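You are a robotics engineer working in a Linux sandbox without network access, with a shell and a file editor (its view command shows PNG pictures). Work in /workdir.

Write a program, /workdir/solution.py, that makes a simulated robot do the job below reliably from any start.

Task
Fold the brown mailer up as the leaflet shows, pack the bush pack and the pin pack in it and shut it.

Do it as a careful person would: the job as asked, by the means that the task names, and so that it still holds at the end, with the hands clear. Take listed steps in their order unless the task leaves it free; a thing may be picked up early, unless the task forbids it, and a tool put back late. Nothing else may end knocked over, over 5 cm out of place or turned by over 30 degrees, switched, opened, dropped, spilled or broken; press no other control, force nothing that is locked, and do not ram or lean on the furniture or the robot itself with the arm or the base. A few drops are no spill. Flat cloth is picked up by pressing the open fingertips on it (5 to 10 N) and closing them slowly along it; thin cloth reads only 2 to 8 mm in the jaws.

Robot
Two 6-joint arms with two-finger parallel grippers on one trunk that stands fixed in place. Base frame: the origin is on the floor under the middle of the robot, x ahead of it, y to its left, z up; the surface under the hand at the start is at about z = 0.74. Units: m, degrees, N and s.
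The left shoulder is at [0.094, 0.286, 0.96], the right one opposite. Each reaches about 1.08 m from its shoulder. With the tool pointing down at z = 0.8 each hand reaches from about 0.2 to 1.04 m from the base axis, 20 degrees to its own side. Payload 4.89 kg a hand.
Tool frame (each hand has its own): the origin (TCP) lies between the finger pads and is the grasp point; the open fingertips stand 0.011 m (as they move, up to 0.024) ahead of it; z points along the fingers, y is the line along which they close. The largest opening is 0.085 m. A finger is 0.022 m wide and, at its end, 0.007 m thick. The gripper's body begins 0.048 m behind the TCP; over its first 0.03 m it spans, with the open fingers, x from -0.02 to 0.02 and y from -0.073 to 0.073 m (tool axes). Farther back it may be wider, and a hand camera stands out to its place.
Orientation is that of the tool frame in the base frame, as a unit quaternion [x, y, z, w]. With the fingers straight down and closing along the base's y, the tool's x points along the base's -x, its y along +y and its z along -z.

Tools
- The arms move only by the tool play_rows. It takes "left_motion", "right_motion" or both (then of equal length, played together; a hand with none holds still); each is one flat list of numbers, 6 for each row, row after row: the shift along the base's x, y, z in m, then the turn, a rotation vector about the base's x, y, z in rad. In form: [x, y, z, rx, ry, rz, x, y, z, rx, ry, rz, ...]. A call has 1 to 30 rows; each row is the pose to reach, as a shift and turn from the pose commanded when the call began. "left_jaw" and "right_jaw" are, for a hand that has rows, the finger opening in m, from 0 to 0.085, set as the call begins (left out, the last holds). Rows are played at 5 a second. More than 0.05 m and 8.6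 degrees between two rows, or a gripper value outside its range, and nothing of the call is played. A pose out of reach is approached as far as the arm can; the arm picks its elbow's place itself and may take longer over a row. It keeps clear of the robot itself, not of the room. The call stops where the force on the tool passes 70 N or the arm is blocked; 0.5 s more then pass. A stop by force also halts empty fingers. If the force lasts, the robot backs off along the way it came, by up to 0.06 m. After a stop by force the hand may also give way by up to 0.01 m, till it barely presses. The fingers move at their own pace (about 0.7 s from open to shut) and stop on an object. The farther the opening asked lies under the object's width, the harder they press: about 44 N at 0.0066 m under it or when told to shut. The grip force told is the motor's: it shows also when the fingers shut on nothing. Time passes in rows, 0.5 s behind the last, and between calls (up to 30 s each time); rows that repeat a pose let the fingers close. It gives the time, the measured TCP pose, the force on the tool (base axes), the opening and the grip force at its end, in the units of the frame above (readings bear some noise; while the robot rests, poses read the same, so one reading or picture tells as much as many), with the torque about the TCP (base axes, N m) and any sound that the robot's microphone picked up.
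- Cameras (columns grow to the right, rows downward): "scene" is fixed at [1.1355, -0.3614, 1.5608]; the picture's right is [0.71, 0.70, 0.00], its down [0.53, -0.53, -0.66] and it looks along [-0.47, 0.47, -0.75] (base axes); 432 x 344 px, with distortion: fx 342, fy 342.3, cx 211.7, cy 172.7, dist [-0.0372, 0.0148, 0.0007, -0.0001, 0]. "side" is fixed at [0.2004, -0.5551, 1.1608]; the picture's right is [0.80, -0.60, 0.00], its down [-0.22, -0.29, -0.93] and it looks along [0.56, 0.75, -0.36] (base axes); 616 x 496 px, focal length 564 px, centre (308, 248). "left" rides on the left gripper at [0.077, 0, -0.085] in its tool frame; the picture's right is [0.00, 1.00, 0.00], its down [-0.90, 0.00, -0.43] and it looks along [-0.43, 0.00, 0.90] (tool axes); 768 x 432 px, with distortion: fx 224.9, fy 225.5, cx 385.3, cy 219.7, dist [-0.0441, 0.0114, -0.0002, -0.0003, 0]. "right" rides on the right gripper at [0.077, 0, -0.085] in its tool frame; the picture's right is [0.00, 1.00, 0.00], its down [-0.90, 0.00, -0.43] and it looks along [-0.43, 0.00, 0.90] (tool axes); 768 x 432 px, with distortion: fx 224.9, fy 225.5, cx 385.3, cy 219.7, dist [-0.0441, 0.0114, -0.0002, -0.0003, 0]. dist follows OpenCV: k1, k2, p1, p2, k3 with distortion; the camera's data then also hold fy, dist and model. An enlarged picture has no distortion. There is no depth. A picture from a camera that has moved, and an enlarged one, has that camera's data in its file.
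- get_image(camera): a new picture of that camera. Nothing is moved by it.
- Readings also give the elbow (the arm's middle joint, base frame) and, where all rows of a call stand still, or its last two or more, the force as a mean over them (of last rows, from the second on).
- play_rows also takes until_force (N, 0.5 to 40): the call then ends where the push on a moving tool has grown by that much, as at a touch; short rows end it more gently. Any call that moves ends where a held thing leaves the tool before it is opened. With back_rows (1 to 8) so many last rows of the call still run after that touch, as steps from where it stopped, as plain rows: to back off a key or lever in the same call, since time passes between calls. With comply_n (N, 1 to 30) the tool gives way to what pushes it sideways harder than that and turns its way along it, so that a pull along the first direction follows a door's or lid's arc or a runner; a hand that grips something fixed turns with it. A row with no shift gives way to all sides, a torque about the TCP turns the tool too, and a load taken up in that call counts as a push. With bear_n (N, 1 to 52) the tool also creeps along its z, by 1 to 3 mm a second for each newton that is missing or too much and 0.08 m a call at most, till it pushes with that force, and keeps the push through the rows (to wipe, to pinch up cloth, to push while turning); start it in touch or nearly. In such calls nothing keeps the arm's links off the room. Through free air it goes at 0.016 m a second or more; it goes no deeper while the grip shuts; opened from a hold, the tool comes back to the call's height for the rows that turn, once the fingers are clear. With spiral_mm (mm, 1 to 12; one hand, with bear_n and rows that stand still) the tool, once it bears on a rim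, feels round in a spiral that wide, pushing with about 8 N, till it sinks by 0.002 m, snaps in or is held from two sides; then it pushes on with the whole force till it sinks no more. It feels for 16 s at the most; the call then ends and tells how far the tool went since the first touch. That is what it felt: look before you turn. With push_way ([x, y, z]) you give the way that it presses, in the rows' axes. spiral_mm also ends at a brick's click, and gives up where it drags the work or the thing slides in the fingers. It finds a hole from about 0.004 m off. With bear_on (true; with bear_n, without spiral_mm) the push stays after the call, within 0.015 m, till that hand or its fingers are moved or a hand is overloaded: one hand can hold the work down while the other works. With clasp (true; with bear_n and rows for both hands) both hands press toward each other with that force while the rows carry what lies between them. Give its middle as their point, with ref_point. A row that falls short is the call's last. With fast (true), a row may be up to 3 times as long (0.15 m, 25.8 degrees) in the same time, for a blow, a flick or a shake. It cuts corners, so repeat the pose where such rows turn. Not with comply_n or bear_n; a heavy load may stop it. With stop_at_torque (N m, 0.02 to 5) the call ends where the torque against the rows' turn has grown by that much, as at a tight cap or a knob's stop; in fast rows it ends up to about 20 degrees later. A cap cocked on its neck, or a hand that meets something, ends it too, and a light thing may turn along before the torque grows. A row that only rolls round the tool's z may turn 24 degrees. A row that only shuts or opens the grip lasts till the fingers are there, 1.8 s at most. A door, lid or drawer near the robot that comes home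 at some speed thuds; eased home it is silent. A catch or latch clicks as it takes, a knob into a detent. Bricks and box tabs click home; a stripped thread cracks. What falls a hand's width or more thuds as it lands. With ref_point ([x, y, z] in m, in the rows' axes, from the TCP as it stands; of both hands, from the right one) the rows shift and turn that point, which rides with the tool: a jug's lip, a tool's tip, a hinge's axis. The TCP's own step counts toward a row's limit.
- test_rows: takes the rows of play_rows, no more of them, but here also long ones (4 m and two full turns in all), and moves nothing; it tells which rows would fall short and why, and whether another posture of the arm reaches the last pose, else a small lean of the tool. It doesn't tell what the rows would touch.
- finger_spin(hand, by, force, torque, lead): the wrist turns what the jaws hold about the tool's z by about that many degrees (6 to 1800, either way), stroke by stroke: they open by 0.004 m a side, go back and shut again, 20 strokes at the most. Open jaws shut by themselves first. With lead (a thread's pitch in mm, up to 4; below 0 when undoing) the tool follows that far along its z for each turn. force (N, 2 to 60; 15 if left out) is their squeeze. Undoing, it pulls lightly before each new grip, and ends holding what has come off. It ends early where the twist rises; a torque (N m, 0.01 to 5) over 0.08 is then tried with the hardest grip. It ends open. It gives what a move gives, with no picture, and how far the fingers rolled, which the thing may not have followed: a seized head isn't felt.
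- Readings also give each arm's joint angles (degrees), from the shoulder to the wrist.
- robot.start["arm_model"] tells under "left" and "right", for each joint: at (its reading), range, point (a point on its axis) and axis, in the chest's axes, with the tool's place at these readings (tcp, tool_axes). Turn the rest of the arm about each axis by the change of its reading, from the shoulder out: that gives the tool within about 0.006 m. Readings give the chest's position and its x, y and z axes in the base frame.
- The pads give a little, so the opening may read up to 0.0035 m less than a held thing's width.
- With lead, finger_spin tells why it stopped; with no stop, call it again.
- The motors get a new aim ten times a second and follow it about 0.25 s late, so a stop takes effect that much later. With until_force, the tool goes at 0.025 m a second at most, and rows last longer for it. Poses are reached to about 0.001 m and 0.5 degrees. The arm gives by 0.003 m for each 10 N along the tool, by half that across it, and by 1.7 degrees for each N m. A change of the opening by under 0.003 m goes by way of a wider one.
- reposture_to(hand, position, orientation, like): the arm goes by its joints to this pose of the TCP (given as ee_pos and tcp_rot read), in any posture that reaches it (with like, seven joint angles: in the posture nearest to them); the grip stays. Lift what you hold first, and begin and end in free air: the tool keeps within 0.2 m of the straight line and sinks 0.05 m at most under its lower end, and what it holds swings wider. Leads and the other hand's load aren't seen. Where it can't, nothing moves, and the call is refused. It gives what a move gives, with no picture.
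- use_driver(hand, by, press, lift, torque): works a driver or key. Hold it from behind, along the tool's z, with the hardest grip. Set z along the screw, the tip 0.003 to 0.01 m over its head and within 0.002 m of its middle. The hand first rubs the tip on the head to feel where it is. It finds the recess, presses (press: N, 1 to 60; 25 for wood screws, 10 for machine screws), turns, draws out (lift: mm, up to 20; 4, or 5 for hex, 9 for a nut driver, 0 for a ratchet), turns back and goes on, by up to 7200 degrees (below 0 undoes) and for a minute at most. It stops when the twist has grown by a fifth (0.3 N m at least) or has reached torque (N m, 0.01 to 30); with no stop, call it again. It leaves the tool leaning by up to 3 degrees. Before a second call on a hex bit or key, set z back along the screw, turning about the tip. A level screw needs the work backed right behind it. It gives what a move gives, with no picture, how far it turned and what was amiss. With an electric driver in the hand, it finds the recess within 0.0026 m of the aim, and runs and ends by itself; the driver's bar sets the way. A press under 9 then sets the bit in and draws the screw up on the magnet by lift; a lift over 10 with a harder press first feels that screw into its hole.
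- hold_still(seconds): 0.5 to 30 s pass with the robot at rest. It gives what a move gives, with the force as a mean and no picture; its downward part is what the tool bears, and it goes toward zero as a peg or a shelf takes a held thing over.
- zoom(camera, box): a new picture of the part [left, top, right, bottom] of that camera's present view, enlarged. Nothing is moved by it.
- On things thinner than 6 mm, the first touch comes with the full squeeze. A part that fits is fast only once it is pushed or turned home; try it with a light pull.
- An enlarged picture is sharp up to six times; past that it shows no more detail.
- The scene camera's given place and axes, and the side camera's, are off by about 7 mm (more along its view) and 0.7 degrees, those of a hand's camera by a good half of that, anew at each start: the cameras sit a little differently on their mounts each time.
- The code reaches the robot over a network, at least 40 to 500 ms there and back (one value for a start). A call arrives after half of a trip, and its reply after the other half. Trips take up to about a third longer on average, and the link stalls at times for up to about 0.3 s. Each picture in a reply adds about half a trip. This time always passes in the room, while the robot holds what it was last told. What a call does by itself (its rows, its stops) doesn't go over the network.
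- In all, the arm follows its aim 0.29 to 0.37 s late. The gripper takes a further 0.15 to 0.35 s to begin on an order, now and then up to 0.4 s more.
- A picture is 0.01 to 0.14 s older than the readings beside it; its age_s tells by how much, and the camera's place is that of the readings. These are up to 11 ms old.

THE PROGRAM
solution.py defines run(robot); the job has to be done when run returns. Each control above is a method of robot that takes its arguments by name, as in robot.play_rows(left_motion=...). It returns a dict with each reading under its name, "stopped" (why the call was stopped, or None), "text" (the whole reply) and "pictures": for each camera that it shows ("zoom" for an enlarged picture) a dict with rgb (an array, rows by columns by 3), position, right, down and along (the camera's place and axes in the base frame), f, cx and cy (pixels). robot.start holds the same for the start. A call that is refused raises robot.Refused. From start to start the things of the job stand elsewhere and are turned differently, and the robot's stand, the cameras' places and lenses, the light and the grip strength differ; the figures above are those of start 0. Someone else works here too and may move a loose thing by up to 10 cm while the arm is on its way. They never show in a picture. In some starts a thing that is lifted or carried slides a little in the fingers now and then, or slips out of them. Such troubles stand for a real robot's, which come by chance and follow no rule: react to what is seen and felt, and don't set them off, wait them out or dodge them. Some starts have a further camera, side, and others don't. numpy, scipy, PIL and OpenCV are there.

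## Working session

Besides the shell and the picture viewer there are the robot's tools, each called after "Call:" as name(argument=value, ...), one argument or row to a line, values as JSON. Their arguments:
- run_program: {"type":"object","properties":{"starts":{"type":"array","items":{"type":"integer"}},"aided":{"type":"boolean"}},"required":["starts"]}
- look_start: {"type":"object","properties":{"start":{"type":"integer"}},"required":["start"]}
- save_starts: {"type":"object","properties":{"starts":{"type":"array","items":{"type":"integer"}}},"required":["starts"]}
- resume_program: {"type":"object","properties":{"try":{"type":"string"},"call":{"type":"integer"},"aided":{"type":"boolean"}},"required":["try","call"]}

Start 0 reads:
time_s: 0.0
left_ee_pos: [0.6552, 0.434, 1.0003]
left_tcp_rot: [0.0, 1.0, 0.0, 0.0]
left_wrist_force: [-0.3, -0.1, -1.2]
left_ft_torque: [0.03, -0.01, -0.02]
left_finger_gap: 0.0851
left_gripper_force: 0.1
left_joint angles: [-14.4, 14.9, 0.0, 94.2, 109.1, 90.0, -14.4]
left_elbow: [0.1687, 0.4404, 1.3725]
right_ee_pos: [0.5581, -0.0517, 1.0547]
right_tcp_rot: [0.0, 1.0, 0.001, 0.0]
right_wrist_force: [0.4, -0.2, -0.1]
right_ft_torque: [0.03, 0.02, -0.01]
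right_finger_gap: 0.0849
right_gripper_force: 0.0
right_joint angles: [24.0, 16.3, 0.0, 84.2, 100.5, 90.0, 24.0]
right_elbow: [0.1676, -0.3632, 1.3683]
chest position: [-0.0, -0.0, 0.96]
chest axes: [[1.0, -0.0002, 0.0], [0.0002, 1.0, 0.0], [0.0, 0.0, 1.0]]
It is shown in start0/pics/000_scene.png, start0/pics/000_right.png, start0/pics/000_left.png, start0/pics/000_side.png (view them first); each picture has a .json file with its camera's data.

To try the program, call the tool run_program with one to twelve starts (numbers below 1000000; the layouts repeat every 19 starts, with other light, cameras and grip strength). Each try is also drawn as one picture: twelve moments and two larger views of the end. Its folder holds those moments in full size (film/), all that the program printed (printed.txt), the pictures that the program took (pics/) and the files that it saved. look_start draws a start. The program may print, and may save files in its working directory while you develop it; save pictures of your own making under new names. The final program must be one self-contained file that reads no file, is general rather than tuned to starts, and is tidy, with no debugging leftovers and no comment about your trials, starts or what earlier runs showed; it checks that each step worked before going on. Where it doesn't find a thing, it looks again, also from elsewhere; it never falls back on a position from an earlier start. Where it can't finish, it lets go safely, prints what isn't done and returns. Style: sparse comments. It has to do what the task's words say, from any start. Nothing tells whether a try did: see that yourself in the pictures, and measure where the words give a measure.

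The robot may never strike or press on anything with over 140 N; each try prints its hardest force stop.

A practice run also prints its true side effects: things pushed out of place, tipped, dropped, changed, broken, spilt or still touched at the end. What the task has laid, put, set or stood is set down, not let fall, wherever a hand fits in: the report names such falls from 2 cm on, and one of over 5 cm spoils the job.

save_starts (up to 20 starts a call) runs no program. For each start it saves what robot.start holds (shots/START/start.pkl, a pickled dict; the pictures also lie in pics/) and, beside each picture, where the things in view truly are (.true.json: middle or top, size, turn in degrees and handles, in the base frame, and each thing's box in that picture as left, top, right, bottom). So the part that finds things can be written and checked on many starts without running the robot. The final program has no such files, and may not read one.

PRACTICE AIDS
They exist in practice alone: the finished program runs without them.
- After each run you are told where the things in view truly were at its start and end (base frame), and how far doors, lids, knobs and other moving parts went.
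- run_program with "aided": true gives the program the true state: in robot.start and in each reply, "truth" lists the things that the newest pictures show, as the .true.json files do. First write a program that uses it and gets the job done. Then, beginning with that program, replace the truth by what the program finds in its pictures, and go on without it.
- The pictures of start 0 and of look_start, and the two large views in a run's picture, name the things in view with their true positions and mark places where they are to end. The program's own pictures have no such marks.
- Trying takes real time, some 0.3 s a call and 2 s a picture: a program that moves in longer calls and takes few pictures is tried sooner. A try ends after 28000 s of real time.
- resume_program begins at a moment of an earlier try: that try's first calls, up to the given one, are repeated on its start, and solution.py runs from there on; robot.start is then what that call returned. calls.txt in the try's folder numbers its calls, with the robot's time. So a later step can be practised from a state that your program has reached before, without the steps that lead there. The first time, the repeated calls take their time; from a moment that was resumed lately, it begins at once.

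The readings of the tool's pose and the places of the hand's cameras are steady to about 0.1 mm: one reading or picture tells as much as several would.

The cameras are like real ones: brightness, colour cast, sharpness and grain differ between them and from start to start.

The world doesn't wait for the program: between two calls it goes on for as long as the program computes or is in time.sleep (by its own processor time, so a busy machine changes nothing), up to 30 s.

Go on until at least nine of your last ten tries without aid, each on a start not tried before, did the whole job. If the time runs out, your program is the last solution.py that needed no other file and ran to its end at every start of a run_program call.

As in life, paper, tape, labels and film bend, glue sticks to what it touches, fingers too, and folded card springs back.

```bash
cd /workdir; ls -laR . | head -60; nproc; free -g
```

```text
.:
total 16
drwxr-xr-x  4 agent agent 4096 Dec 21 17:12 .
drwxr-xr-x 22 root  root  4096 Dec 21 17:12 ..
drwxr-xr-x  2 agent agent 4096 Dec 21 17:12 pics
drwxr-xr-x  3 agent agent 4096 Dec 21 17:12 start0

./pics:
total 8
drwxr-xr-x 2 agent agent 4096 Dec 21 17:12 .
drwxr-xr-x 4 agent agent 4096 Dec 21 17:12 ..

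./start0:
total 12
drwxr-xr-x 3 agent agent 4096 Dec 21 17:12 .
drwxr-xr-x 4 agent agent 4096 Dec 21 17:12 ..
drwxr-xr-x 2 agent agent 4096 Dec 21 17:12 pics

./start0/pics:
total 1508
drwxr-xr-x 2 agent agent   4096 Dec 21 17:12 .
drwxr-xr-x 3 agent agent   4096 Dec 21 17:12 ..
-rw-r--r-- 1 agent agent    277 Jan  1  1970 000_left.json
-rw-r--r-- 1 agent agent 414908 Jan  1  1970 000_left.png
-rw-r--r-- 1 agent agent    275 Jan  1  1970 000_right.json
-rw-r--r-- 1 agent agent 393404 Jan  1  1970 000_right.png
-rw-r--r-- 1 agent agent    277 Jan  1  1970 000_scene.json
-rw-r--r-- 1 agent agent 234235 Jan  1  1970 000_scene.png
-rw-r--r-- 1 agent agent    198 Jan  1  1970 000_side.json
-rw-r--r-- 1 agent agent 464412 Jan  1  1970 000_side.png
2
               total        used        free      shared  buff/cache   available
Mem:               3           0           3           0           0           3
Swap:              0           0           0
```

View /workdir/start0/pics/000_scene.png

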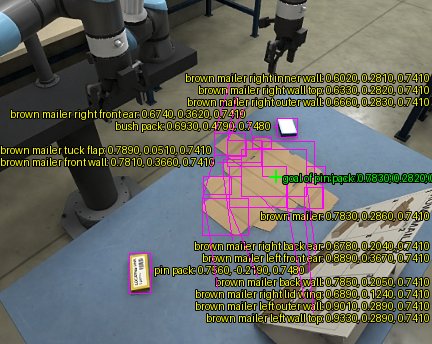

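View /workdir/start0/pics/000_right.png

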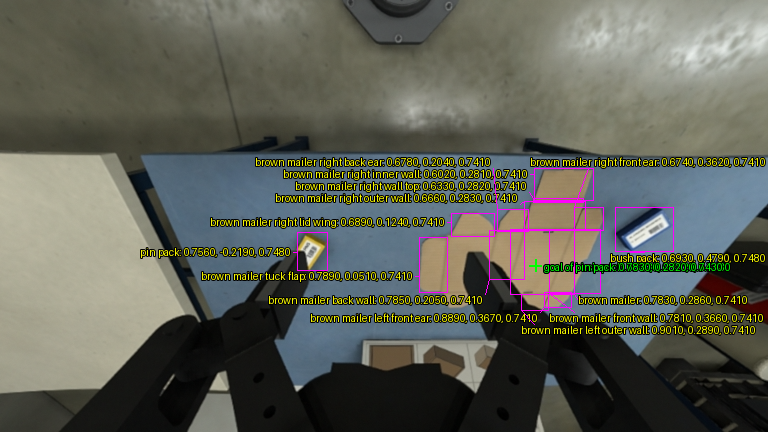

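View /workdir/start0/pics/000_left.png

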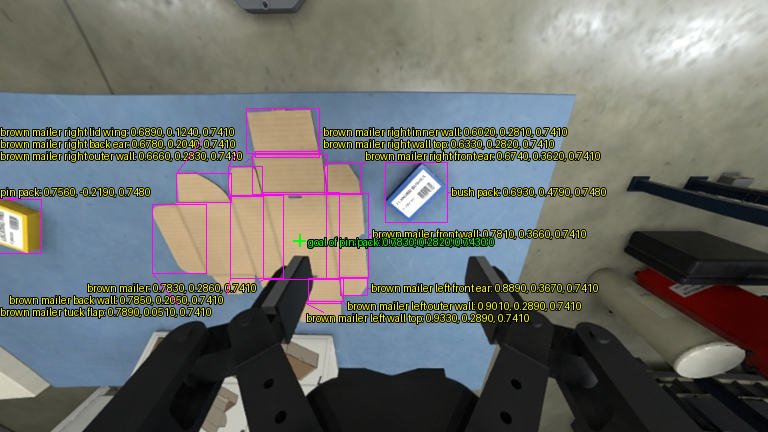

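View /workdir/start0/pics/000_side.png

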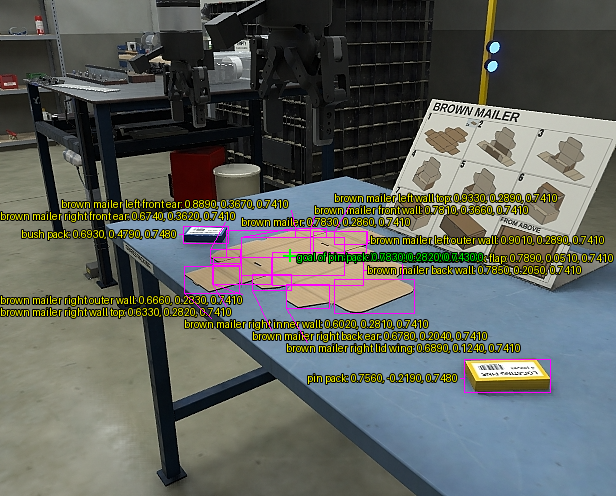

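Call:
save_starts(
  starts=[0,1,2,3,4,5,6,7,8,9,10,11,12,13,14,15,16,17,18],
)

```text
shots/0: start.pkl, pics/000_scene.true.json, pics/000_right.true.json, pics/000_left.true.json, pics/000_side.true.json
shots/1: start.pkl, pics/000_scene.true.json, pics/000_right.true.json, pics/000_left.true.json, pics/000_side.true.json
shots/2: start.pkl, pics/000_scene.true.json, pics/000_right.true.json, pics/000_left.true.json, pics/000_side.true.json
shots/3: start.pkl, pics/000_scene.true.json, pics/000_right.true.json, pics/000_left.true.json, pics/000_side.true.json
shots/4: start.pkl, pics/000_scene.true.json, pics/000_right.true.json, pics/000_left.true.json, pics/000_side.true.json
shots/5: start.pkl, pics/000_scene.true.json, pics/000_right.true.json, pics/000_left.true.json, pics/000_side.true.json
shots/6: start.pkl, pics/000_scene.true.json, pics/000_right.true.json, pics/000_left.true.json, pics/000_side.true.json
shots/7: start.pkl, pics/000_scene.true.json, pics/000_right.true.json, pics/000_left.true.json, pics/000_side.true.json
shots/8: start.pkl, pics/000_scene.true.json, pics/000_right.true.json, pics/000_left.true.json, pics/000_side.true.json
shots/9: start.pkl, pics/000_scene.true.json, pics/000_right.true.json, pics/000_left.true.json, pics/000_side.true.json
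shots/10: start.pkl, pics/000_scene.true.json, pics/000_right.true.json, pics/000_left.true.json, pics/000_side.true.json
shots/11: start.pkl, pics/000_scene.true.json, pics/000_right.true.json, pics/000_left.true.json, pics/000_side.true.json
shots/12: start.pkl, pics/000_scene.true.json, pics/000_right.true.json, pics/000_left.true.json, pics/000_side.true.json
shots/13: start.pkl, pics/000_scene.true.json, pics/000_right.true.json, pics/000_left.true.json, pics/000_side.true.json
shots/14: start.pkl, pics/000_scene.true.json, pics/000_right.true.json, pics/000_left.true.json, pics/000_side.true.json
shots/15: start.pkl, pics/000_scene.true.json, pics/000_right.true.json, pics/000_left.true.json, pics/000_side.true.json
shots/16: start.pkl, pics/000_scene.true.json, pics/000_right.true.json, pics/000_left.true.json, pics/000_side.true.json
shots/17: start.pkl, pics/000_scene.true.json, pics/000_right.true.json, pics/000_left.true.json, pics/000_side.true.json
shots/18: start.pkl, pics/000_scene.true.json, pics/000_right.true.json, pics/000_left.true.json, pics/000_side.true.json
```

```bash
cd /workdir; cat start0/pics/*.json; python3 -c "import sys; print(sys.version)"; pip list 2>/dev/null | head -50
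```

```text
{"position": [0.5788, 0.4348, 1.0851], "right": [0.0005, 1.0, -0.0001], "down": [0.9027, -0.0004, 0.4305], "along": [0.4305, -0.0003, -0.9027], "f": 224.9, "cx": 385.3, "cy": 219.7, "fy": 225.5, "dist": [-0.0441, 0.0114, -0.0002, -0.0003, 0], "model": "radial", "age_s": 0.032}{"position": [0.4816, -0.0515, 1.139], "right": [0.0009, 1.0, 0.0009], "down": [0.9025, -0.0012, 0.4307], "along": [0.4307, 0.0004, -0.9025], "f": 224.9, "cx": 385.3, "cy": 219.7, "fy": 225.5, "dist": [-0.0441, 0.0114, -0.0002, -0.0003, 0], "model": "radial", "age_s": 0.038}{"position": [1.1355, -0.3614, 1.5608], "right": [0.7118, 0.7024, 0.0], "down": [0.5253, -0.5323, -0.6639], "along": [-0.4663, 0.4726, -0.7478], "f": 342.0, "cx": 211.7, "cy": 172.7, "fy": 342.3, "dist": [-0.0372, 0.0148, 0.0007, -0.0001, 0], "model": "radial", "age_s": 0.118}{"position": [0.2004, -0.5551, 1.1608], "right": [0.8006, -0.5992, 0.0], "down": [-0.2181, -0.2915, -0.9314], "along": [0.558, 0.7457, -0.3641], "f": 563.5, "cx": 308.0, "cy": 248.0, "age_s": 0.077}3.13.15 (main, Aug  5 2026, 12:25:43) [GCC 15.3.0]
```

```bash
cd /workdir; ls -R shots/0; cat shots/0/pics/000_left.true.json; echo; python3 -c "
import pickle
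d=pickle.load(open('shots/0/start.pkl','rb'))
for k,v in d.items():
    if k=='pictures':
        for c,p in v.items(): print(c,{a:(b if a!='rgb' else b.shape) for a,b in p.items()})
    else: print(k,repr(v))
"; python3 -c "
import numpy, scipy, cv2, PIL; print(numpy.__version__, scipy.__version__, cv2.__version__, PIL.__version__)
"; python3 -c "import matplotlib"; python3 -c "import mujoco"
```

```text
shots/0:
pics
start.pkl

shots/0/pics:
000_left.json
000_left.png
000_left.true.json
000_right.json
000_right.png
000_right.true.json
000_scene.json
000_scene.png
000_scene.true.json
000_side.json
000_side.png
000_side.true.json
{"time_s": 0.0, "things": [{"name": "brown mailer", "centre": [0.783, 0.286, 0.741], "size": [0.176, 0.103, 0.003], "yaw": -179.0, "tilt": 0, "foot_top_z": [0.74, 0.743], "box": [263, 192, 339, 279]}, {"name": "bush pack", "centre": [0.693, 0.479, 0.748], "size": [0.082, 0.054, 0.016], "yaw": 139.0, "tilt": 0, "foot_top_z": [0.74, 0.756], "box": [385, 162, 447, 222]}, {"name": "brown mailer inside", "top": [0.783, 0.282, 0.743], "size": [0.132, 0.076], "yaw": -179.0}, {"name": "pin pack", "centre": [0.756, -0.219, 0.748], "size": [0.092, 0.044, 0.016], "yaw": 145.0, "tilt": 0, "foot_top_z": [0.74, 0.756], "box": [-10, 199, 41, 253]}, {"name": "brown mailer right front ear", "centre": [0.674, 0.362, 0.741], "handles": [[0.657, 0.358, 0.741]], "moves": "turns", "axis": [-0.02, 1.0, 0.0], "pivot": [0.696, 0.365, 0.741], "now": -0.0, "shut_open": [90.0, 0.0], "box": [324, 163, 361, 194]}, {"name": "brown mailer front wall", "centre": [0.781, 0.366, 0.741], "moves": "turns", "axis": [1.0, 0.02, 0.0], "pivot": [0.782, 0.337, 0.741], "now": 0.0, "shut_open": [90.0, 0.0], "box": [326, 193, 368, 278]}, {"name": "brown mailer right outer wall", "centre":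 [0.666, 0.283, 0.741], "moves": "turns", "axis": [-0.02, 1.0, 0.0], "pivot": [0.695, 0.284, 0.741], "now": -0.0, "shut_open": [90.0, 0.0], "box": [252, 154, 327, 194]}, {"name": "brown mailer right wall top", "centre": [0.633, 0.282, 0.741], "moves": "turns", "axis": [-0.02, 1.0, 0.0], "pivot": [0.637, 0.282, 0.741], "now": -0.0, "shut_open": [90.0, 0.0], "box": [255, 151, 319, 157]}, {"name": "brown mailer right inner wall", "centre": [0.602, 0.281, 0.741], "handles": [[0.581, 0.281, 0.741]], "moves": "turns", "axis": [-0.02, 1.0, 0.0], "pivot": [0.63, 0.282, 0.741], "now": -0.0, "shut_open": [90.0, 0.0], "box": [246, 108, 319, 153]}, {"name": "brown mailer right back ear", "centre": [0.678, 0.204, 0.741], "handles": [[0.661, 0.208, 0.741]], "moves": "turns", "axis": [-0.02, 1.0, 0.0], "pivot": [0.7, 0.203, 0.741], "now": 0.0, "shut_open": [90.0, 0.0], "box": [228, 166, 262, 196]}, {"name": "brown mailer left front ear", "centre": [0.889, 0.367, 0.741], "handles": [[0.906, 0.364, 0.741]], "moves": "turns", "axis": [0.02, -1.0, 0.0], "pivot": [0.866, 0.369, 0.741], "now": -0.0, "shut_open": [90.0, 0.0], "box": [340, 277, 367, 295]}, {"name": "brown mailer back wall", "centre": [0.785, 0.205, 0.741], "moves": "turns", "axis": [-1.0, -0.02, 0.0], "pivot": [0.784, 0.234, 0.741], "now": -0.0, "shut_open": [90.0, 0.0], "box": [230, 195, 283, 278]}, {"name": "brown mailer right lid wing", "centre": [0.689, 0.124, 0.741], "handles": [[0.669, 0.113, 0.741]], "moves": "turns", "axis": [-0.02, 1.0, 0.0], "pivot": [0.71, 0.126, 0.741], "now": 0.0, "shut_open": [90.0, 0.0], "box": [176, 173, 231, 202]}, {"name": "brown mailer left outer wall", "centre": [0.901, 0.289, 0.741], "moves": "turns", "axis": [0.02, -1.0, 0.0], "pivot": [0.871, 0.288, 0.741], "now": -0.0, "shut_open": [90.0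, 0.0], "box": [308, 278, 343, 301]}, {"name": "brown mailer tuck flap", "centre": [0.789, 0.051, 0.741], "handles": [[0.789, 0.034, 0.741]], "moves": "turns", "axis": [-1.0, -0.02, 0.0], "pivot": [0.788, 0.077, 0.741], "now": -0.0, "shut_open": [90.0, 0.0], "box": [152, 204, 206, 273]}, {"name": "brown mailer left wall top", "centre": [0.933, 0.289, 0.741], "moves": "turns", "axis": [0.02, -1.0, 0.0], "pivot": [0.929, 0.289, 0.741], "now": -0.0, "shut_open": [90.0, 0.0], "box": [306, 301, 341, 303]}]}
stopped None
text 'time_s: 0.0\nleft_ee_pos: [0.6552, 0.434, 1.0003]\nleft_tcp_rot: [0.0, 1.0, 0.0, 0.0]\nleft_wrist_force: [-0.3, -0.1, -1.2]\nleft_ft_torque: [0.03, -0.01, -0.02]\nleft_finger_gap: 0.0851\nleft_gripper_force: 0.1\nleft_joint angles: [-14.4, 14.9, 0.0, 94.2, 109.1, 90.0, -14.4]\nleft_elbow: [0.1687, 0.4404, 1.3725]\nright_ee_pos: [0.5581, -0.0517, 1.0547]\nright_tcp_rot: [0.0, 1.0, 0.001, 0.0]\nright_wrist_force: [0.4, -0.2, -0.1]\nright_ft_torque: [0.03, 0.02, -0.01]\nright_finger_gap: 0.0849\nright_gripper_force: 0.0\nright_joint angles: [24.0, 16.3, 0.0, 84.2, 100.5, 90.0, 24.0]\nright_elbow: [0.1676, -0.3632, 1.3683]\nchest position: [-0.0, -0.0, 0.96]\nchest axes: [[1.0, -0.0002, 0.0], [0.0002, 1.0, 0.0], [0.0, 0.0, 1.0]]'
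time_s 0.0
left_ee_pos [0.6552, 0.434, 1.0003]
left_tcp_rot [0.0, 1.0, 0.0, 0.0]
left_wrist_force [-0.3, -0.1, -1.2]
left_ft_torque [0.03, -0.01, -0.02]
left_finger_gap 0.0851
left_gripper_force 0.1
left_joint angles [-14.4, 14.9, 0.0, 94.2, 109.1, 90.0, -14.4]
left_elbow [0.1687, 0.4404, 1.3725]
right_ee_pos [0.5581, -0.0517, 1.0547]
right_tcp_rot [0.0, 1.0, 0.001, 0.0]
right_wrist_force [0.4, -0.2, -0.1]
right_ft_torque [0.03, 0.02, -0.01]
right_finger_gap 0.0849
right_gripper_force 0.0
right_joint angles [24.0, 16.3, 0.0, 84.2, 100.5, 90.0, 24.0]
right_elbow [0.1676, -0.3632, 1.3683]
chest position [-0.0, -0.0, 0.96]
chest axes [[1.0, -0.0002, 0.0], [0.0002, 1.0, 0.0], [0.0, 0.0, 1.0]]
scene {'position': array([ 1.1355, -0.3614,  1.5608]), 'right': array([0.7118, 0.7024, 0.    ]), 'down': array([ 0.5253, -0.5323, -0.6639]), 'along': array([-0.4663,  0.4726, -0.7478]), 'f': 342.0, 'cx': 211.7, 'cy': 172.7, 'fy': 342.3, 'dist': array([-0.0372,  0.0148,  0.0007, -0.0001,  0.    ]), 'model': 'radial', 'age_s': 0.118, 'rgb': (344, 432, 3)}
right {'position': array([ 0.4816, -0.0515,  1.139 ]), 'right': array([9.e-04, 1.e+00, 9.e-04]), 'down': array([ 0.9025, -0.0012,  0.4307]), 'along': array([ 4.307e-01,  4.000e-04, -9.025e-01]), 'f': 224.9, 'cx': 385.3, 'cy': 219.7, 'fy': 225.5, 'dist': array([-0.0441,  0.0114, -0.0002, -0.0003,  0.    ]), 'model': 'radial', 'age_s': 0.038, 'rgb': (432, 768, 3)}
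left {'position': array([0.5788, 0.4348, 1.0851]), 'right': array([ 5.e-04,  1.e+00, -1.e-04]), 'down': array([ 9.027e-01, -4.000e-04,  4.305e-01]), 'along': array([ 4.305e-01, -3.000e-04, -9.027e-01]), 'f': 224.9, 'cx': 385.3, 'cy': 219.7, 'fy': 225.5, 'dist': array([-0.0441,  0.0114, -0.0002, -0.0003,  0.    ]), 'model': 'radial', 'age_s': 0.032, 'rgb': (432, 768, 3)}
side {'position': array([ 0.2004, -0.5551,  1.1608]), 'right': array([ 0.8006, -0.5992,  0.    ]), 'down': array([-0.2181, -0.2915, -0.9314]), 'along': array([ 0.558 ,  0.7457, -0.3641]), 'f': 563.5, 'cx': 308.0, 'cy': 248.0, 'age_s': 0.077, 'rgb': (496, 616, 3)}
arm_model {'left': {'at': [-14.38, 14.93, 0.0, 94.16, 109.09, 90.0, -14.4], 'range': [[-170.0, 170.0], [-95.0, 112.0], [0.0, 0.0], [2.0, 164.0], [-66.0, 273.0], [-170.0, 170.0], [-175.0, 175.0]], 'point': [[0.06, 0.42, 0.0], [0.0943, 0.2863, 0.0], [0.0943, 0.2863, 0.0], [0.1678, 0.4404, 0.4106], [0.5267, 0.5324, 0.2824], [0.5582, 0.4094, 0.2824], [0.6551, 0.4343, 0.1825]], 'axis': [[0.0, 0.0, -1.0], [-0.2484, 0.9687, 0.0], [0.0, 0.0, 0.0], [-0.2484, 0.9687, 0.0], [0.2484, -0.9687, 0.0], [0.9687, 0.2484, 0.0001], [-0.0001, 0.0, 1.0]], 'slides': [False, False, False, False, False, False, False], 'tcp': [0.6551, 0.4343, 0.0404], 'tool_axes': [[-1.0, 0.0003, -0.0001], [0.0003, 1.0, 0.0], [0.0001, 0.0, -1.0]]}, 'right': {'at': [24.0, 16.29, 0.0, 84.16, 100.49, 89.96, 24.02], 'range': [[-170.0, 170.0], [-95.0, 112.0], [0.0, 0.0], [2.0, 164.0], [-66.0, 273.0], [-170.0, 170.0], [-175.0, 175.0]], 'point': [[0.06, -0.42, 0.0], [0.0039, -0.2939, 0.0], [0.0039, -0.2939, 0.0], [0.1661, -0.3651, 0.4079], [0.5183, -0.2084, 0.3368], [0.4666, -0.0923, 0.3368], [0.558, -0.0516, 0.2369]], 'axis': [[0.0, 0.0, 1.0], [-0.4067, 0.9136, 0.0], [0.0, 0.0, 0.0], [-0.4067,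 0.9136, 0.0], [0.4067, -0.9136, 0.0], [-0.9136, -0.4067, -0.0006], [0.0003, 0.0009, -1.0]], 'slides': [False, False, False, False, False, False, False], 'tcp': [0.558, -0.0514, 0.0948], 'tool_axes': [[-1.0, 0.0005, -0.0003], [0.0005, 1.0, 0.0009], [0.0003, 0.0009, -1.0]]}}
2.3.5 1.16.1 4.12.0 12.3.0Traceback (most recent call last):
  File "<string>", line 1, in <module>
    import matplotlib
ModuleNotFoundError: No module named 'matplotlib'
```

```bash
cd /workdir; python3 -c "import mujoco; print(mujoco.__version__)"; python3 - <<'E'
import json,glob,pickle
for s in range(19):
    th={}
    for f in glob.glob(f'shots/{s}/pics/*.true.json'):
        for t in json.load(open(f))['things']: th[t['name']]=t
    d=pickle.load(open(f'shots/{s}/start.pkl','rb'))
    print(s, list(d['pictures']), d['left_ee_pos'], d['right_ee_pos'], d['chest position'])
    for n,t in th.items():
        if 'moves' not in t: print('   ',n,t.get('centre',t.get('top')),t['size'],t['yaw'])
E
```

```text
3.10.0
0 ['scene', 'right', 'left', 'side'] [0.6552, 0.434, 1.0003] [0.5581, -0.0517, 1.0547] [-0.0, -0.0, 0.96]
    brown mailer [0.783, 0.286, 0.741] [0.176, 0.103, 0.003] -179.0
    bush pack [0.693, 0.479, 0.748] [0.082, 0.054, 0.016] 139.0
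    brown mailer inside [0.783, 0.282, 0.743] [0.132, 0.076] -179.0
    pin pack [0.756, -0.219, 0.748] [0.092, 0.044, 0.016] 145.0
1 ['scene', 'right', 'left', 'side'] [0.551, 0.3474, 1.032] [0.6272, -0.1796, 1.0363] [-0.0001, -0.0, 0.9601]
    brown mailer [0.737, 0.139, 0.741] [0.176, 0.103, 0.003] -61.0
    bush pack [0.821, 0.425, 0.748] [0.082, 0.054, 0.016] -103.0
    brown mailer inside [0.74, 0.141, 0.743] [0.132, 0.076] -61.0
    pin pack [0.69, -0.103, 0.748] [0.092, 0.044, 0.016] 148.0
2 ['scene', 'right', 'left', 'side'] [0.5227, 0.2024, 1.022] [0.5231, -0.2014, 1.0145] [-0.0001, -0.0001, 0.96]
    brown mailer [0.786, 0.031, 0.741] [0.176, 0.103, 0.003] -118.0
    bush pack [0.66, 0.268, 0.748] [0.082, 0.054, 0.016] -89.0
    brown mailer inside [0.789, 0.029, 0.743] [0.132, 0.076] -118.0
    pin pack [0.802, -0.314, 0.748] [0.092, 0.044, 0.016] -54.0
3 ['scene', 'right', 'left', 'side'] [0.6519, 0.3268, 0.984] [0.5576, -0.2495, 1.071] [-0.0002, 0.0001, 0.9601]
    brown mailer [0.713, 0.04, 0.741] [0.176, 0.103, 0.003] -105.0
    bush pack [0.731, 0.39, 0.748] [0.082, 0.054, 0.016] -113.0
    brown mailer inside [0.716, 0.039, 0.743] [0.132, 0.076] -105.0
    pin pack [0.693, -0.322, 0.748] [0.092, 0.044, 0.016] -40.0
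4 ['scene', 'right', 'left', 'side'] [0.5167, 0.2174, 1.0677] [0.6866, -0.3165, 0.9959] [0.0002, 0.0001, 0.9598]
    brown mailer [0.786, -0.015, 0.741] [0.176, 0.103, 0.003] -120.0
    bush pack [0.905, 0.365, 0.748] [0.082, 0.054, 0.016] 12.0
    brown mailer inside [0.789, -0.017, 0.743] [0.132, 0.076] -120.0
    pin pack [0.718, -0.376, 0.748] [0.092, 0.044, 0.016] -38.0
5 ['scene', 'right', 'left', 'side'] [0.6604, 0.2721, 1.0434] [0.5217, -0.2054, 1.0797] [0.0, -0.0001, 0.96]
    brown mailer [0.735, 0.006, 0.741] [0.176, 0.103, 0.003] 39.0
    bush pack [0.863, 0.277, 0.748] [0.082, 0.054, 0.016] 70.0
    brown mailer inside [0.732, 0.01, 0.743] [0.132, 0.076] 39.0
    pin pack [0.708, -0.258, 0.748] [0.092, 0.044, 0.016] -117.0
6 ['scene', 'right', 'left', 'side'] [0.7183, 0.3218, 1.0059] [0.6001, -0.2225, 1.0635] [-0.0, 0.0, 0.9599]
    brown mailer [0.71, 0.037, 0.741] [0.176, 0.103, 0.003] 128.0
    bush pack [0.682, 0.317, 0.748] [0.082, 0.054, 0.016] -108.0
    brown mailer inside [0.706, 0.034, 0.743] [0.132, 0.076] 128.0
    pin pack [0.822, -0.2, 0.748] [0.092, 0.044, 0.016] 179.0
7 ['scene', 'right', 'left', 'side'] [0.7029, 0.3261, 1.0155] [0.5887, -0.1479, 1.0641] [-0.0, -0.0, 0.9601]
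    brown mailer [0.767, 0.016, 0.741] [0.176, 0.103, 0.003] -83.0
    bush pack [0.794, 0.414, 0.748] [0.082, 0.054, 0.016] -69.0
    brown mailer inside [0.771, 0.017, 0.743] [0.132, 0.076] -83.0
    pin pack [0.796, -0.234, 0.748] [0.092, 0.044, 0.016] 164.0
8 ['scene', 'right', 'left', 'side'] [0.7091, 0.323, 1.0198] [0.5891, -0.2641, 1.017] [0.0001, -0.0, 0.9601]
    brown mailer [0.758, 0.027, 0.741] [0.176, 0.103, 0.003] -96.0
    bush pack [0.817, 0.412, 0.748] [0.082, 0.054, 0.016] -3.0
    brown mailer inside [0.762, 0.026, 0.743] [0.132, 0.076] -96.0
    pin pack [0.767, -0.313, 0.748] [0.092, 0.044, 0.016] -168.0
9 ['scene', 'right', 'left', 'side'] [0.6441, 0.4164, 1.0292] [0.6091, -0.198, 0.9876] [-0.0001, 0.0001, 0.96]
    brown mailer [0.802, 0.097, 0.741] [0.176, 0.103, 0.003] -5.0
    bush pack [0.652, 0.462, 0.748] [0.082, 0.054, 0.016] 94.0
    brown mailer inside [0.802, 0.101, 0.743] [0.132, 0.076] -5.0
    pin pack [0.692, -0.061, 0.748] [0.092, 0.044, 0.016] 148.0
10 ['scene', 'right', 'left', 'side'] [0.6148, 0.2074, 1.0735] [0.6728, -0.3348, 1.0294] [0.0, 0.0, 0.9599]
    brown mailer [0.757, -0.049, 0.741] [0.176, 0.103, 0.003] -174.0
    bush pack [0.718, 0.342, 0.748] [0.082, 0.054, 0.016] -164.0
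    brown mailer inside [0.757, -0.053, 0.743] [0.132, 0.076] -174.0
    pin pack [0.676, -0.416, 0.748] [0.092, 0.044, 0.016] 25.0
11 ['scene', 'right', 'left', 'side'] [0.6548, 0.0658, 1.0086] [0.6019, -0.5027, 1.0596] [0.0001, 0.0001, 0.9598]
    brown mailer [0.783, -0.166, 0.741] [0.176, 0.103, 0.003] -39.0
    bush pack [0.757, 0.145, 0.748] [0.082, 0.054, 0.016] 0.0
    brown mailer inside [0.785, -0.162, 0.743] [0.132, 0.076] -39.0
    pin pack [0.846, -0.481, 0.748] [0.092, 0.044, 0.016] 45.0
12 ['scene', 'right', 'left', 'side'] [0.5418, 0.1447, 1.0634] [0.6334, -0.3192, 1.0694] [-0.0, 0.0001, 0.9599]
    brown mailer [0.788, -0.073, 0.741] [0.176, 0.103, 0.003] 147.0
    bush pack [0.756, 0.189, 0.748] [0.082, 0.054, 0.016] -138.0
    brown mailer inside [0.785, -0.076, 0.743] [0.132, 0.076] 147.0
    pin pack [0.821, -0.334, 0.748] [0.092, 0.044, 0.016] 164.0
13 ['scene', 'right', 'left', 'side'] [0.561, 0.369, 0.9958] [0.5543, -0.0816, 1.0571] [-0.0, -0.0, 0.96]
    brown mailer [0.788, 0.138, 0.741] [0.176, 0.103, 0.003] -62.0
    bush pack [0.756, 0.429, 0.748] [0.082, 0.054, 0.016] 78.0
    brown mailer inside [0.792, 0.14, 0.743] [0.132, 0.076] -62.0
    pin pack [0.748, -0.245, 0.748] [0.092, 0.044, 0.016] 168.0
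14 ['scene', 'right', 'left', 'side'] [0.7062, 0.2244, 0.9789] [0.5168, -0.3298, 1.0599] [-0.0002, 0.0, 0.9601]
    brown mailer [0.777, -0.059, 0.741] [0.176, 0.103, 0.003] -85.0
    bush pack [0.932, 0.208, 0.748] [0.082, 0.054, 0.016] -159.0
    brown mailer inside [0.781, -0.059, 0.743] [0.132, 0.076] -85.0
    pin pack [0.873, -0.523, 0.748] [0.092, 0.044, 0.016] -107.0
15 ['scene', 'right', 'left', 'side'] [0.5551, 0.3566, 1.0214] [0.6323, -0.1384, 1.0318] [0.0001, 0.0, 0.9602]
    brown mailer [0.757, 0.074, 0.741] [0.176, 0.103, 0.003] 127.0
    bush pack [0.843, 0.38, 0.748] [0.082, 0.054, 0.016] -105.0
    brown mailer inside [0.754, 0.072, 0.743] [0.132, 0.076] 127.0
    pin pack [0.802, -0.225, 0.748] [0.092, 0.044, 0.016] -161.0
16 ['scene', 'right', 'left', 'side'] [0.5336, 0.1715, 0.9901] [0.5591, -0.2862, 1.004] [0.0002, -0.0001, 0.96]
    brown mailer [0.804, 0.004, 0.741] [0.176, 0.103, 0.003] 178.0
    bush pack [0.667, 0.22, 0.748] [0.082, 0.054, 0.016] 46.0
    brown mailer inside [0.803, 0.0, 0.743] [0.132, 0.076] 178.0
    pin pack [0.637, -0.276, 0.748] [0.092, 0.044, 0.016] -24.0
17 ['scene', 'right', 'left', 'side'] [0.6175, 0.3096, 1.061] [0.662, -0.2121, 1.038] [-0.0001, 0.0001, 0.9599]
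    brown mailer [0.775, -0.006, 0.741] [0.176, 0.103, 0.003] -136.0
    bush pack [0.715, 0.271, 0.748] [0.082, 0.054, 0.016] -121.0
    brown mailer inside [0.778, -0.009, 0.743] [0.132, 0.076] -136.0
    pin pack [0.652, -0.246, 0.748] [0.092, 0.044, 0.016] 97.0
18 ['scene', 'right', 'left', 'side'] [0.5265, 0.3217, 1.0583] [0.6714, -0.1728, 1.0039] [0.0, -0.0, 0.96]
    brown mailer [0.848, 0.08, 0.741] [0.176, 0.103, 0.003] 39.0
    bush pack [0.8, 0.383, 0.748] [0.082, 0.054, 0.016] 51.0
    brown mailer inside [0.845, 0.083, 0.743] [0.132, 0.076] 39.0
    pin pack [0.785, -0.271, 0.748] [0.092, 0.044, 0.016] -13.0
```

```bash
cd /workdir; python3 - <<'E'
from PIL import Image
import pickle, numpy as np
ims=[]
for s in range(19):
    d=pickle.load(open(f'shots/{s}/start.pkl','rb'))
    ims.append(d['pictures']['scene']['rgb'])
print([i.shape for i in ims])
W=Image.new('RGB',(432*4,344*5))
for i,a in enumerate(ims):
    W.paste(Image.fromarray(a).resize((432,344)),(432*(i%4),344*(i//4)))
W.save('pics/all_scene.png')
E
```

```text
[(344, 432, 3), (344, 432, 3), (344, 432, 3), (344, 432, 3), (344, 432, 3), (344, 432, 3), (344, 432, 3), (344, 432, 3), (344, 432, 3), (344, 432, 3), (344, 432, 3), (344, 432, 3), (344, 432, 3), (344, 432, 3), (344, 432, 3), (344, 432, 3), (344, 432, 3), (344, 432, 3), (344, 432, 3)]
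```

View /workdir/pics/all_scene.png

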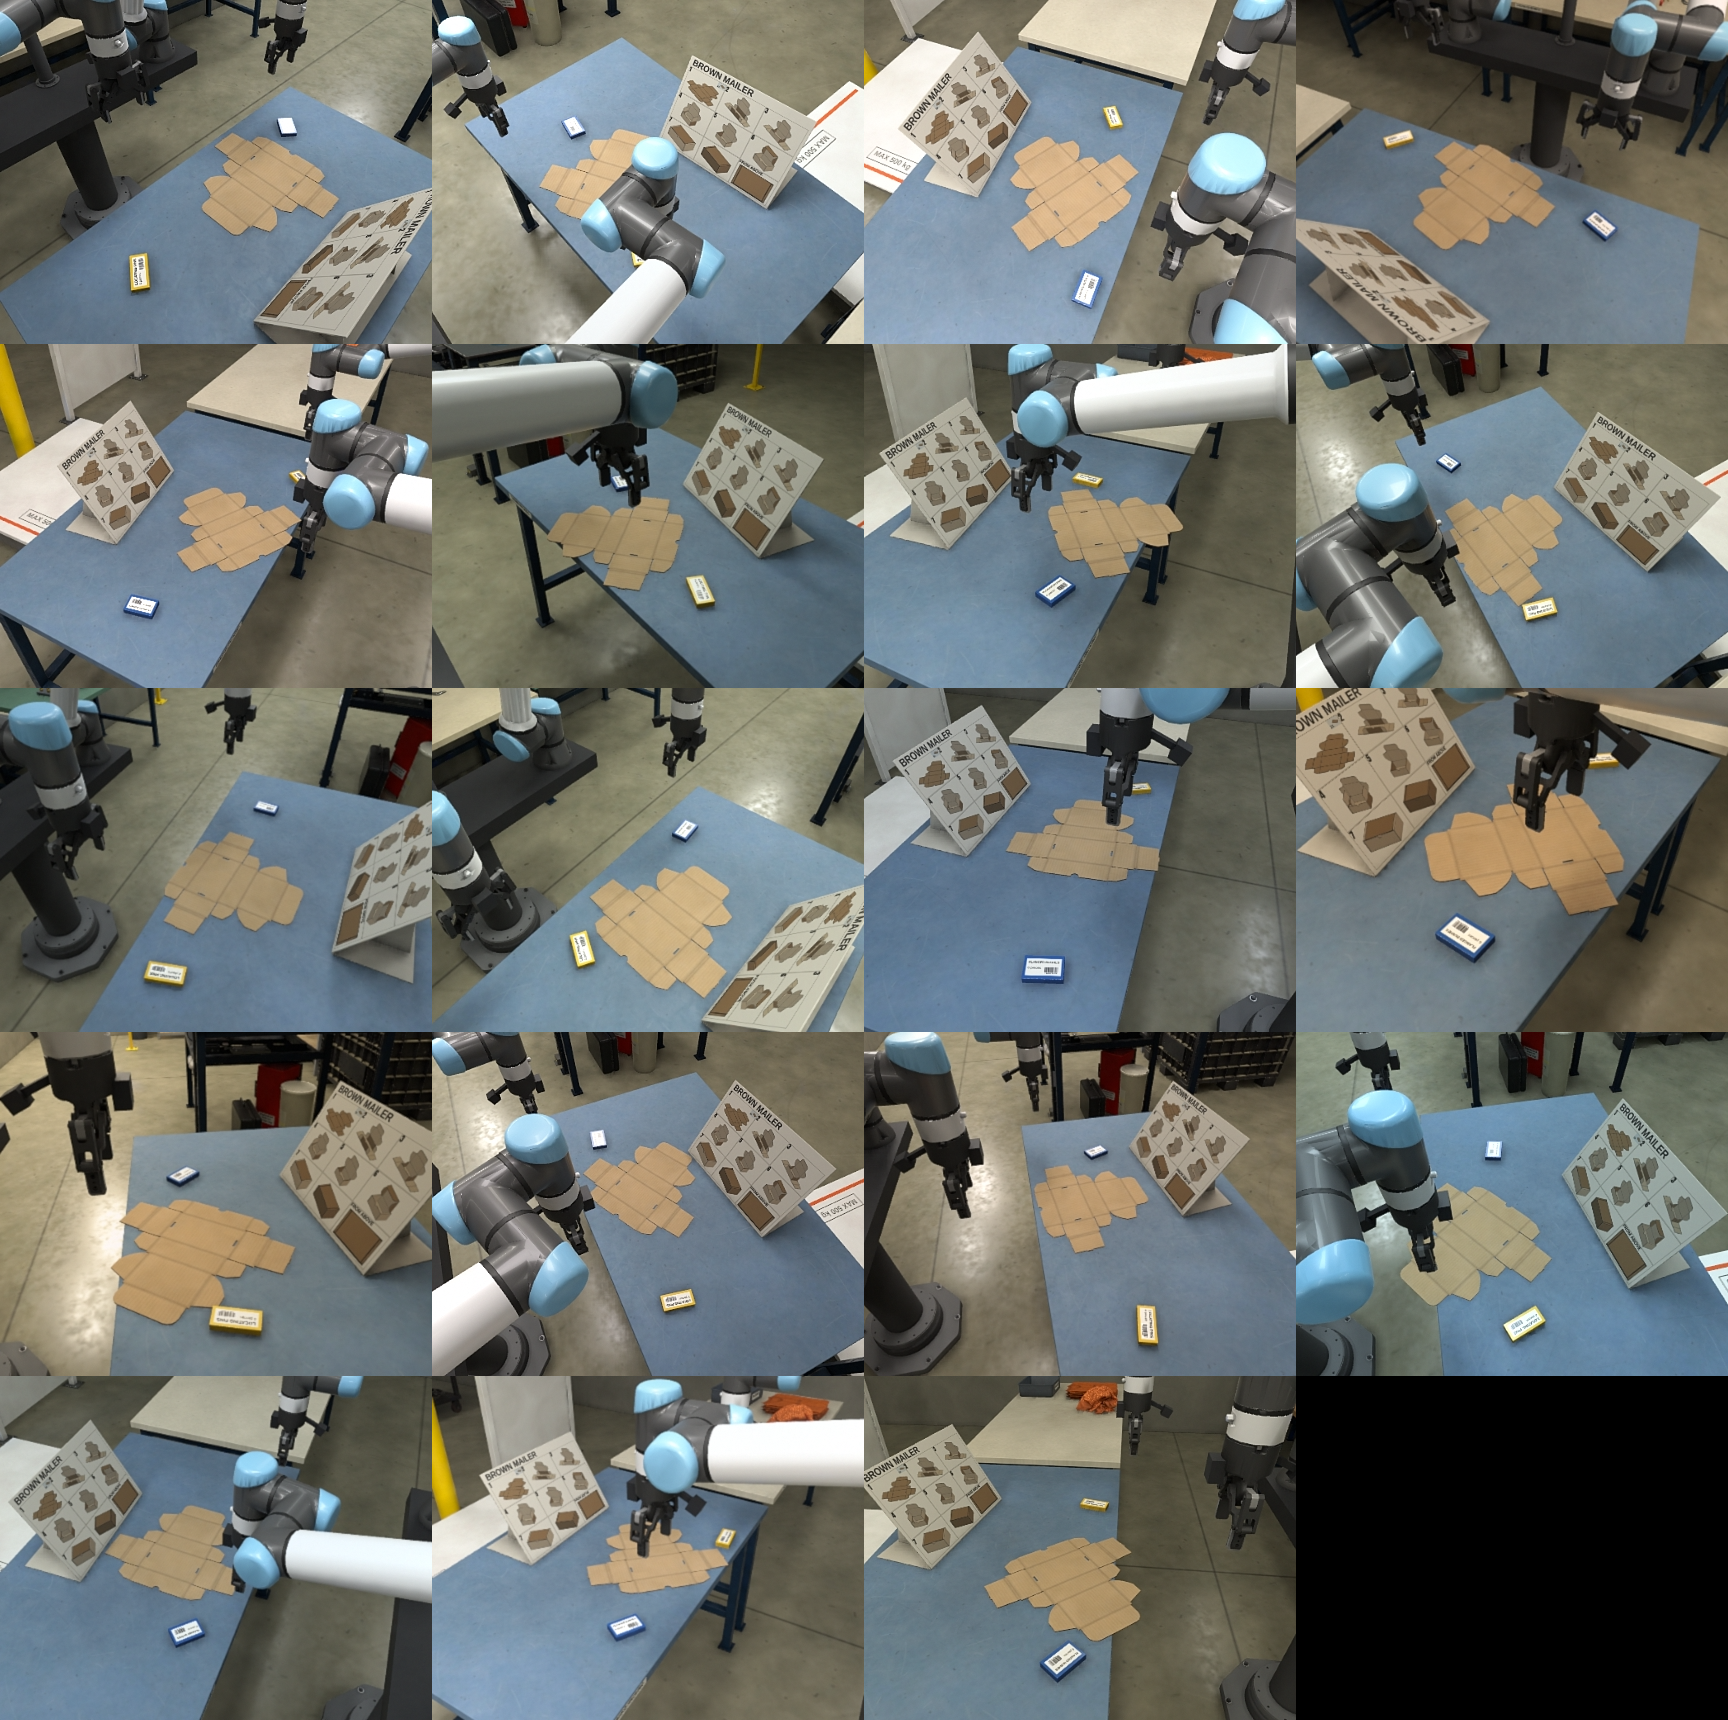

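```bash
cd /workdir; cat > solution.py <<'E'
import numpy as np, json
from PIL import Image
def run(robot):
    for t in robot.start['truth']: print(t)
    r = robot.zoom(camera='side', box=[370, 90, 616, 290])
    print(r['text'])
    print({k:(v if k!='rgb' else v.shape) for k,v in r['pictures']['zoom'].items()})
    for b in ([410,110,500,170],[470,110,560,180],[525,115,616,185],[390,145,480,205],[450,155,540,215],[505,165,600,235],[380,180,470,250],[430,195,520,265],[480,205,580,280]):
        robot.zoom(camera='side', box=b)
    r = robot.play_rows(left_motion=[0,0,0.01,0,0,0])
    print(r['text']); print(r.keys(), r['pictures'].keys())
E
```

```text
(no output)
```

Call:
run_program(
  starts=[0],
  aided=true,
)

```text
start 0: the program ran to its end; ended at 6 s after 11 calls; force stops 0; side effects: none; picture: runs/002_start0/film.png
truly, at the start (base frame, m): brown mailer middle [0.783, 0.286, 0.741], turned -179.0 degrees; bush pack middle [0.693, 0.479, 0.748], turned 139.0 degrees; brown mailer inside top [0.783, 0.282, 0.743], turned -179.0 degrees; pin pack middle [0.756, -0.219, 0.748], turned 145.0 degrees; brown mailer right front ear middle [0.674, 0.362, 0.741], turned to -0.0 degrees (shut 90.0, open 0.0); brown mailer front wall middle [0.781, 0.366, 0.741], turned to 0.0 degrees (shut 90.0, open 0.0); brown mailer right outer wall middle [0.666, 0.283, 0.741], turned to -0.0 degrees (shut 90.0, open 0.0); brown mailer right wall top middle [0.633, 0.282, 0.741], turned to -0.0 degrees (shut 90.0, open 0.0); brown mailer right inner wall middle [0.602, 0.281, 0.741], turned to -0.0 degrees (shut 90.0, open 0.0); brown mailer right back ear middle [0.678, 0.204, 0.741], turned to 0.0 degrees (shut 90.0, open 0.0); brown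 mailer left front ear middle [0.889, 0.367, 0.741], turned to -0.0 degrees (shut 90.0, open 0.0); brown mailer back wall middle [0.785, 0.205, 0.741], turned to -0.0 degrees (shut 90.0, open 0.0); brown mailer right lid wing middle [0.689, 0.124, 0.741], turned to 0.0 degrees (shut 90.0, open 0.0); brown mailer left outer wall middle [0.901, 0.289, 0.741], turned to -0.0 degrees (shut 90.0, open 0.0); brown mailer tuck flap middle [0.789, 0.051, 0.741], turned to -0.0 degrees (shut 90.0, open 0.0); brown mailer left wall top middle [0.933, 0.289, 0.741], turned to -0.0 degrees (shut 90.0, open 0.0)
truly, at the end (base frame, m): brown mailer middle [0.783, 0.286, 0.741], turned -179.0 degrees; bush pack middle [0.693, 0.479, 0.748], turned 139.0 degrees; brown mailer inside top [0.783, 0.282, 0.743], turned -179.0 degrees; pin pack middle [0.756, -0.219, 0.748], turned 145.0 degrees; brown mailer right front ear middle [0.674, 0.362, 0.741], turned to -0.0 degrees (shut 90.0, open 0.0); brown mailer front wall middle [0.781, 0.366, 0.741], turned to 0.0 degrees (shut 90.0, open 0.0); brown mailer right outer wall middle [0.666, 0.283, 0.741], turned to -0.0 degrees (shut 90.0, open 0.0); brown mailer right wall top middle [0.633, 0.282, 0.741], turned to -0.0 degrees (shut 90.0, open 0.0); brown mailer right inner wall middle [0.602, 0.281, 0.741], turned to -0.0 degrees (shut 90.0, open 0.0); brown mailer right back ear middle [0.678, 0.204, 0.741], turned to 0.0 degrees (shut 90.0, open 0.0); brown mailer left front ear middle [0.889, 0.367, 0.741], turned to -0.0 degrees (shut 90.0, open 0.0); brown mailer back wall middle [0.785, 0.205, 0.741], turned to -0.0 degrees (shut 90.0, open 0.0); brown mailer right lid wing middle [0.689, 0.124, 0.741], turned to 0.0 degrees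 (shut 90.0, open 0.0); brown mailer left outer wall middle [0.901, 0.289, 0.741], turned to -0.0 degrees (shut 90.0, open 0.0); brown mailer tuck flap middle [0.789, 0.051, 0.741], turned to -0.0 degrees (shut 90.0, open 0.0); brown mailer left wall top middle [0.933, 0.289, 0.741], turned to -0.0 degrees (shut 90.0, open 0.0)
truly, parts that move: brown mailer right front ear turns from 90 (shut) to 0 (open) degrees: -0 at the start, -0 to -0 on the way, -0 at the end; brown mailer front wall turns from 90 (shut) to 0 (open) degrees: 0 at the start, 0 to 0 on the way, 0 at the end; brown mailer right outer wall turns from 90 (shut) to 0 (open) degrees: -0 at the start, -0 to -0 on the way, -0 at the end; brown mailer right wall top turns from 90 (shut) to 0 (open) degrees: -0 at the start, -0 to -0 on the way, -0 at the end; brown mailer right inner wall turns from 90 (shut) to 0 (open) degrees: -0 at the start, -0 to -0 on the way, -0 at the end; brown mailer right back ear turns from 90 (shut) to 0 (open) degrees: 0 at the start, 0 to 0 on the way, 0 at the end; brown mailer left front ear turns from 90 (shut) to 0 (open) degrees: -0 at the start, -0 to -0 on the way, -0 at the end; brown mailer back wall turns from 90 (shut) to 0 (open) degrees: -0 at the start, -0 to -0 on the way, -0 at the end
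ntre': [0.785, 0.205, 0.741], 'moves': 'turns', 'axis': [-1.0, -0.02, 0.0], 'pivot': [0.784, 0.234, 0.741], 'now': -0.0, 'shut_open': [90.0, 0.0]}
{'name': 'brown mailer right lid wing', 'centre': [0.689, 0.124, 0.741], 'handles': [[0.669, 0.113, 0.741]], 'moves': 'turns', 'axis': [-0.02, 1.0, 0.0], 'pivot': [0.71, 0.126, 0.741], 'now': 0.0, 'shut_open': [90.0, 0.0]}
{'name': 'brown mailer left outer wall', 'centre': [0.901, 0.289, 0.741], 'moves': 'turns', 'axis': [0.02, -1.0, 0.0], 'pivot': [0.871, 0.288, 0.741], 'now': -0.0, 'shut_open': [90.0, 0.0]}
{'name': 'brown mailer tuck flap', 'centre': [0.789, 0.051, 0.741], 'handles': [[0.789, 0.034, 0.741]], 'moves': 'turns', 'axis': [-1.0, -0.02, 0.0], 'pivot': [0.788, 0.077, 0.741], 'now': -0.0, 'shut_open': [90.0, 0.0]}
{'name': 'brown mailer left wall top', 'centre': [0.933, 0.289, 0.741], 'moves': 'turns', 'axis': [0.02, -1.0, 0.0], 'pivot': [0.929, 0.289, 0.741], 'now': -0.0, 'shut_open': [90.0, 0.0]}
2.48 times; it has an f, cx and cy of its own
{'position': array([ 0.2004, -0.5551,  1.1608]), 'right': array([ 0.8006, -0.5992,  0.    ]), 'down': array([-0.2181, -0.2915, -0.9314]), 'along': array([ 0.558 ,  0.7457, -0.3641]), 'f': 1397.4, 'cx': -147.8, 'cy': 391.8, 'age_s': 0.087, 'rgb': (496, 616, 3)}
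time_s: 5.6
left_ee_pos: [0.6548, 0.4343, 1.0109]
left_tcp_rot: [0.0, 1.0, 0.0, 0.0]
left_wrist_force: [-0.4, 0.8, 0.2]
left_ft_torque: [-0.05, 0.01, 0.01]
left_finger_gap: 0.0851
left_gripper_force: 0.1
left_joint angles: [-14.4, 14.5, 0.0, 93.1, 107.6, 90.0, -14.4]
left_elbow: [0.1654, 0.4378, 1.3732]
right_ee_pos: [0.5581, -0.0517, 1.0547]
right_tcp_rot: [0.0, 1.0, 0.0, 0.0]
right_wrist_force: [0.7, -0.5, 0.3]
right_ft_torque: [-0.03, 0.0, 0.01]
right_finger_gap: 0.0849
right_gripper_force: 0.0
right_joint angles: [24.0, 16.3, 0.0, 84.2, 100.5, 90.0, 24.0]
right_elbow: [0.1676, -0.3632, 1.3683]
left joints allow a turn about the tool's z of: [160.0, -190.0]
chest position: [-0.0, -0.0, 0.96]
chest axes: [[1.0, 0.0, 0.0], [0.0, 1.0, 0.0], [0.0, 0.0, 1.0]]
dict_keys(['stopped', 'text', 'time_s', 'left_ee_pos', 'left_tcp_rot', 'left_wrist_force', 'left_ft_torque', 'left_finger_gap', 'left_gripper_force', 'left_joint angles', 'left_elbow', 'right_ee_pos', 'right_tcp_rot', 'right_wrist_force', 'right_ft_torque', 'right_finger_gap', 'right_gripper_force', 'right_joint angles', 'right_elbow', "left joints allow a turn about the tool's z of", 'chest position', 'chest axes', 'truth', 'pictures']) dict_keys([])
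```

```bash
cd /workdir; ls -R runs/002_start0; cat runs/002_start0/calls.txt; cd runs/002_start0/pics; python3 - <<'E'
from PIL import Image
import glob
fs=sorted(glob.glob('*zoom*.png'))
W=Image.new('RGB',(616*3,496*3))
for i,f in enumerate(fs[1:10]):
    W.paste(Image.open(f),(616*(i%3),496*(i//3)))
W.save('/workdir/pics/leaf.png')
print(fs)
E
```

```text
runs/002_start0:
calls.txt
film
film.png
pics
printed.txt
solution.py

runs/002_start0/film:
00_0s.png
01_0s.png
02_0s.png
03_6s.png
04_6s.png
05_6s.png
06_6s.png
07_6s.png
08_6s.png
09_6s.png
10_6s.png
11_6s.png

runs/002_start0/pics:
000_left.json
000_left.png
000_right.json
000_right.png
000_scene.json
000_scene.png
000_side.json
000_side.png
001_zoom.json
001_zoom.png
002_zoom.json
002_zoom.png
003_zoom.json
003_zoom.png
004_zoom.json
004_zoom.png
005_zoom.json
005_zoom.png
006_zoom.json
006_zoom.png
007_zoom.json
007_zoom.png
008_zoom.json
008_zoom.png
009_zoom.json
009_zoom.png
010_zoom.json
010_zoom.png
1 0.2 s zoom
2 0.7 s zoom
3 1.1 s zoom
4 1.6 s zoom
5 2.0 s zoom
6 2.5 s zoom
7 2.9 s zoom
8 3.4 s zoom
9 3.9 s zoom
10 4.3 s zoom
11 5.6 s play_rows
['001_zoom.png', '002_zoom.png', '003_zoom.png', '004_zoom.png', '005_zoom.png', '006_zoom.png', '007_zoom.png', '008_zoom.png', '009_zoom.png', '010_zoom.png']
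```

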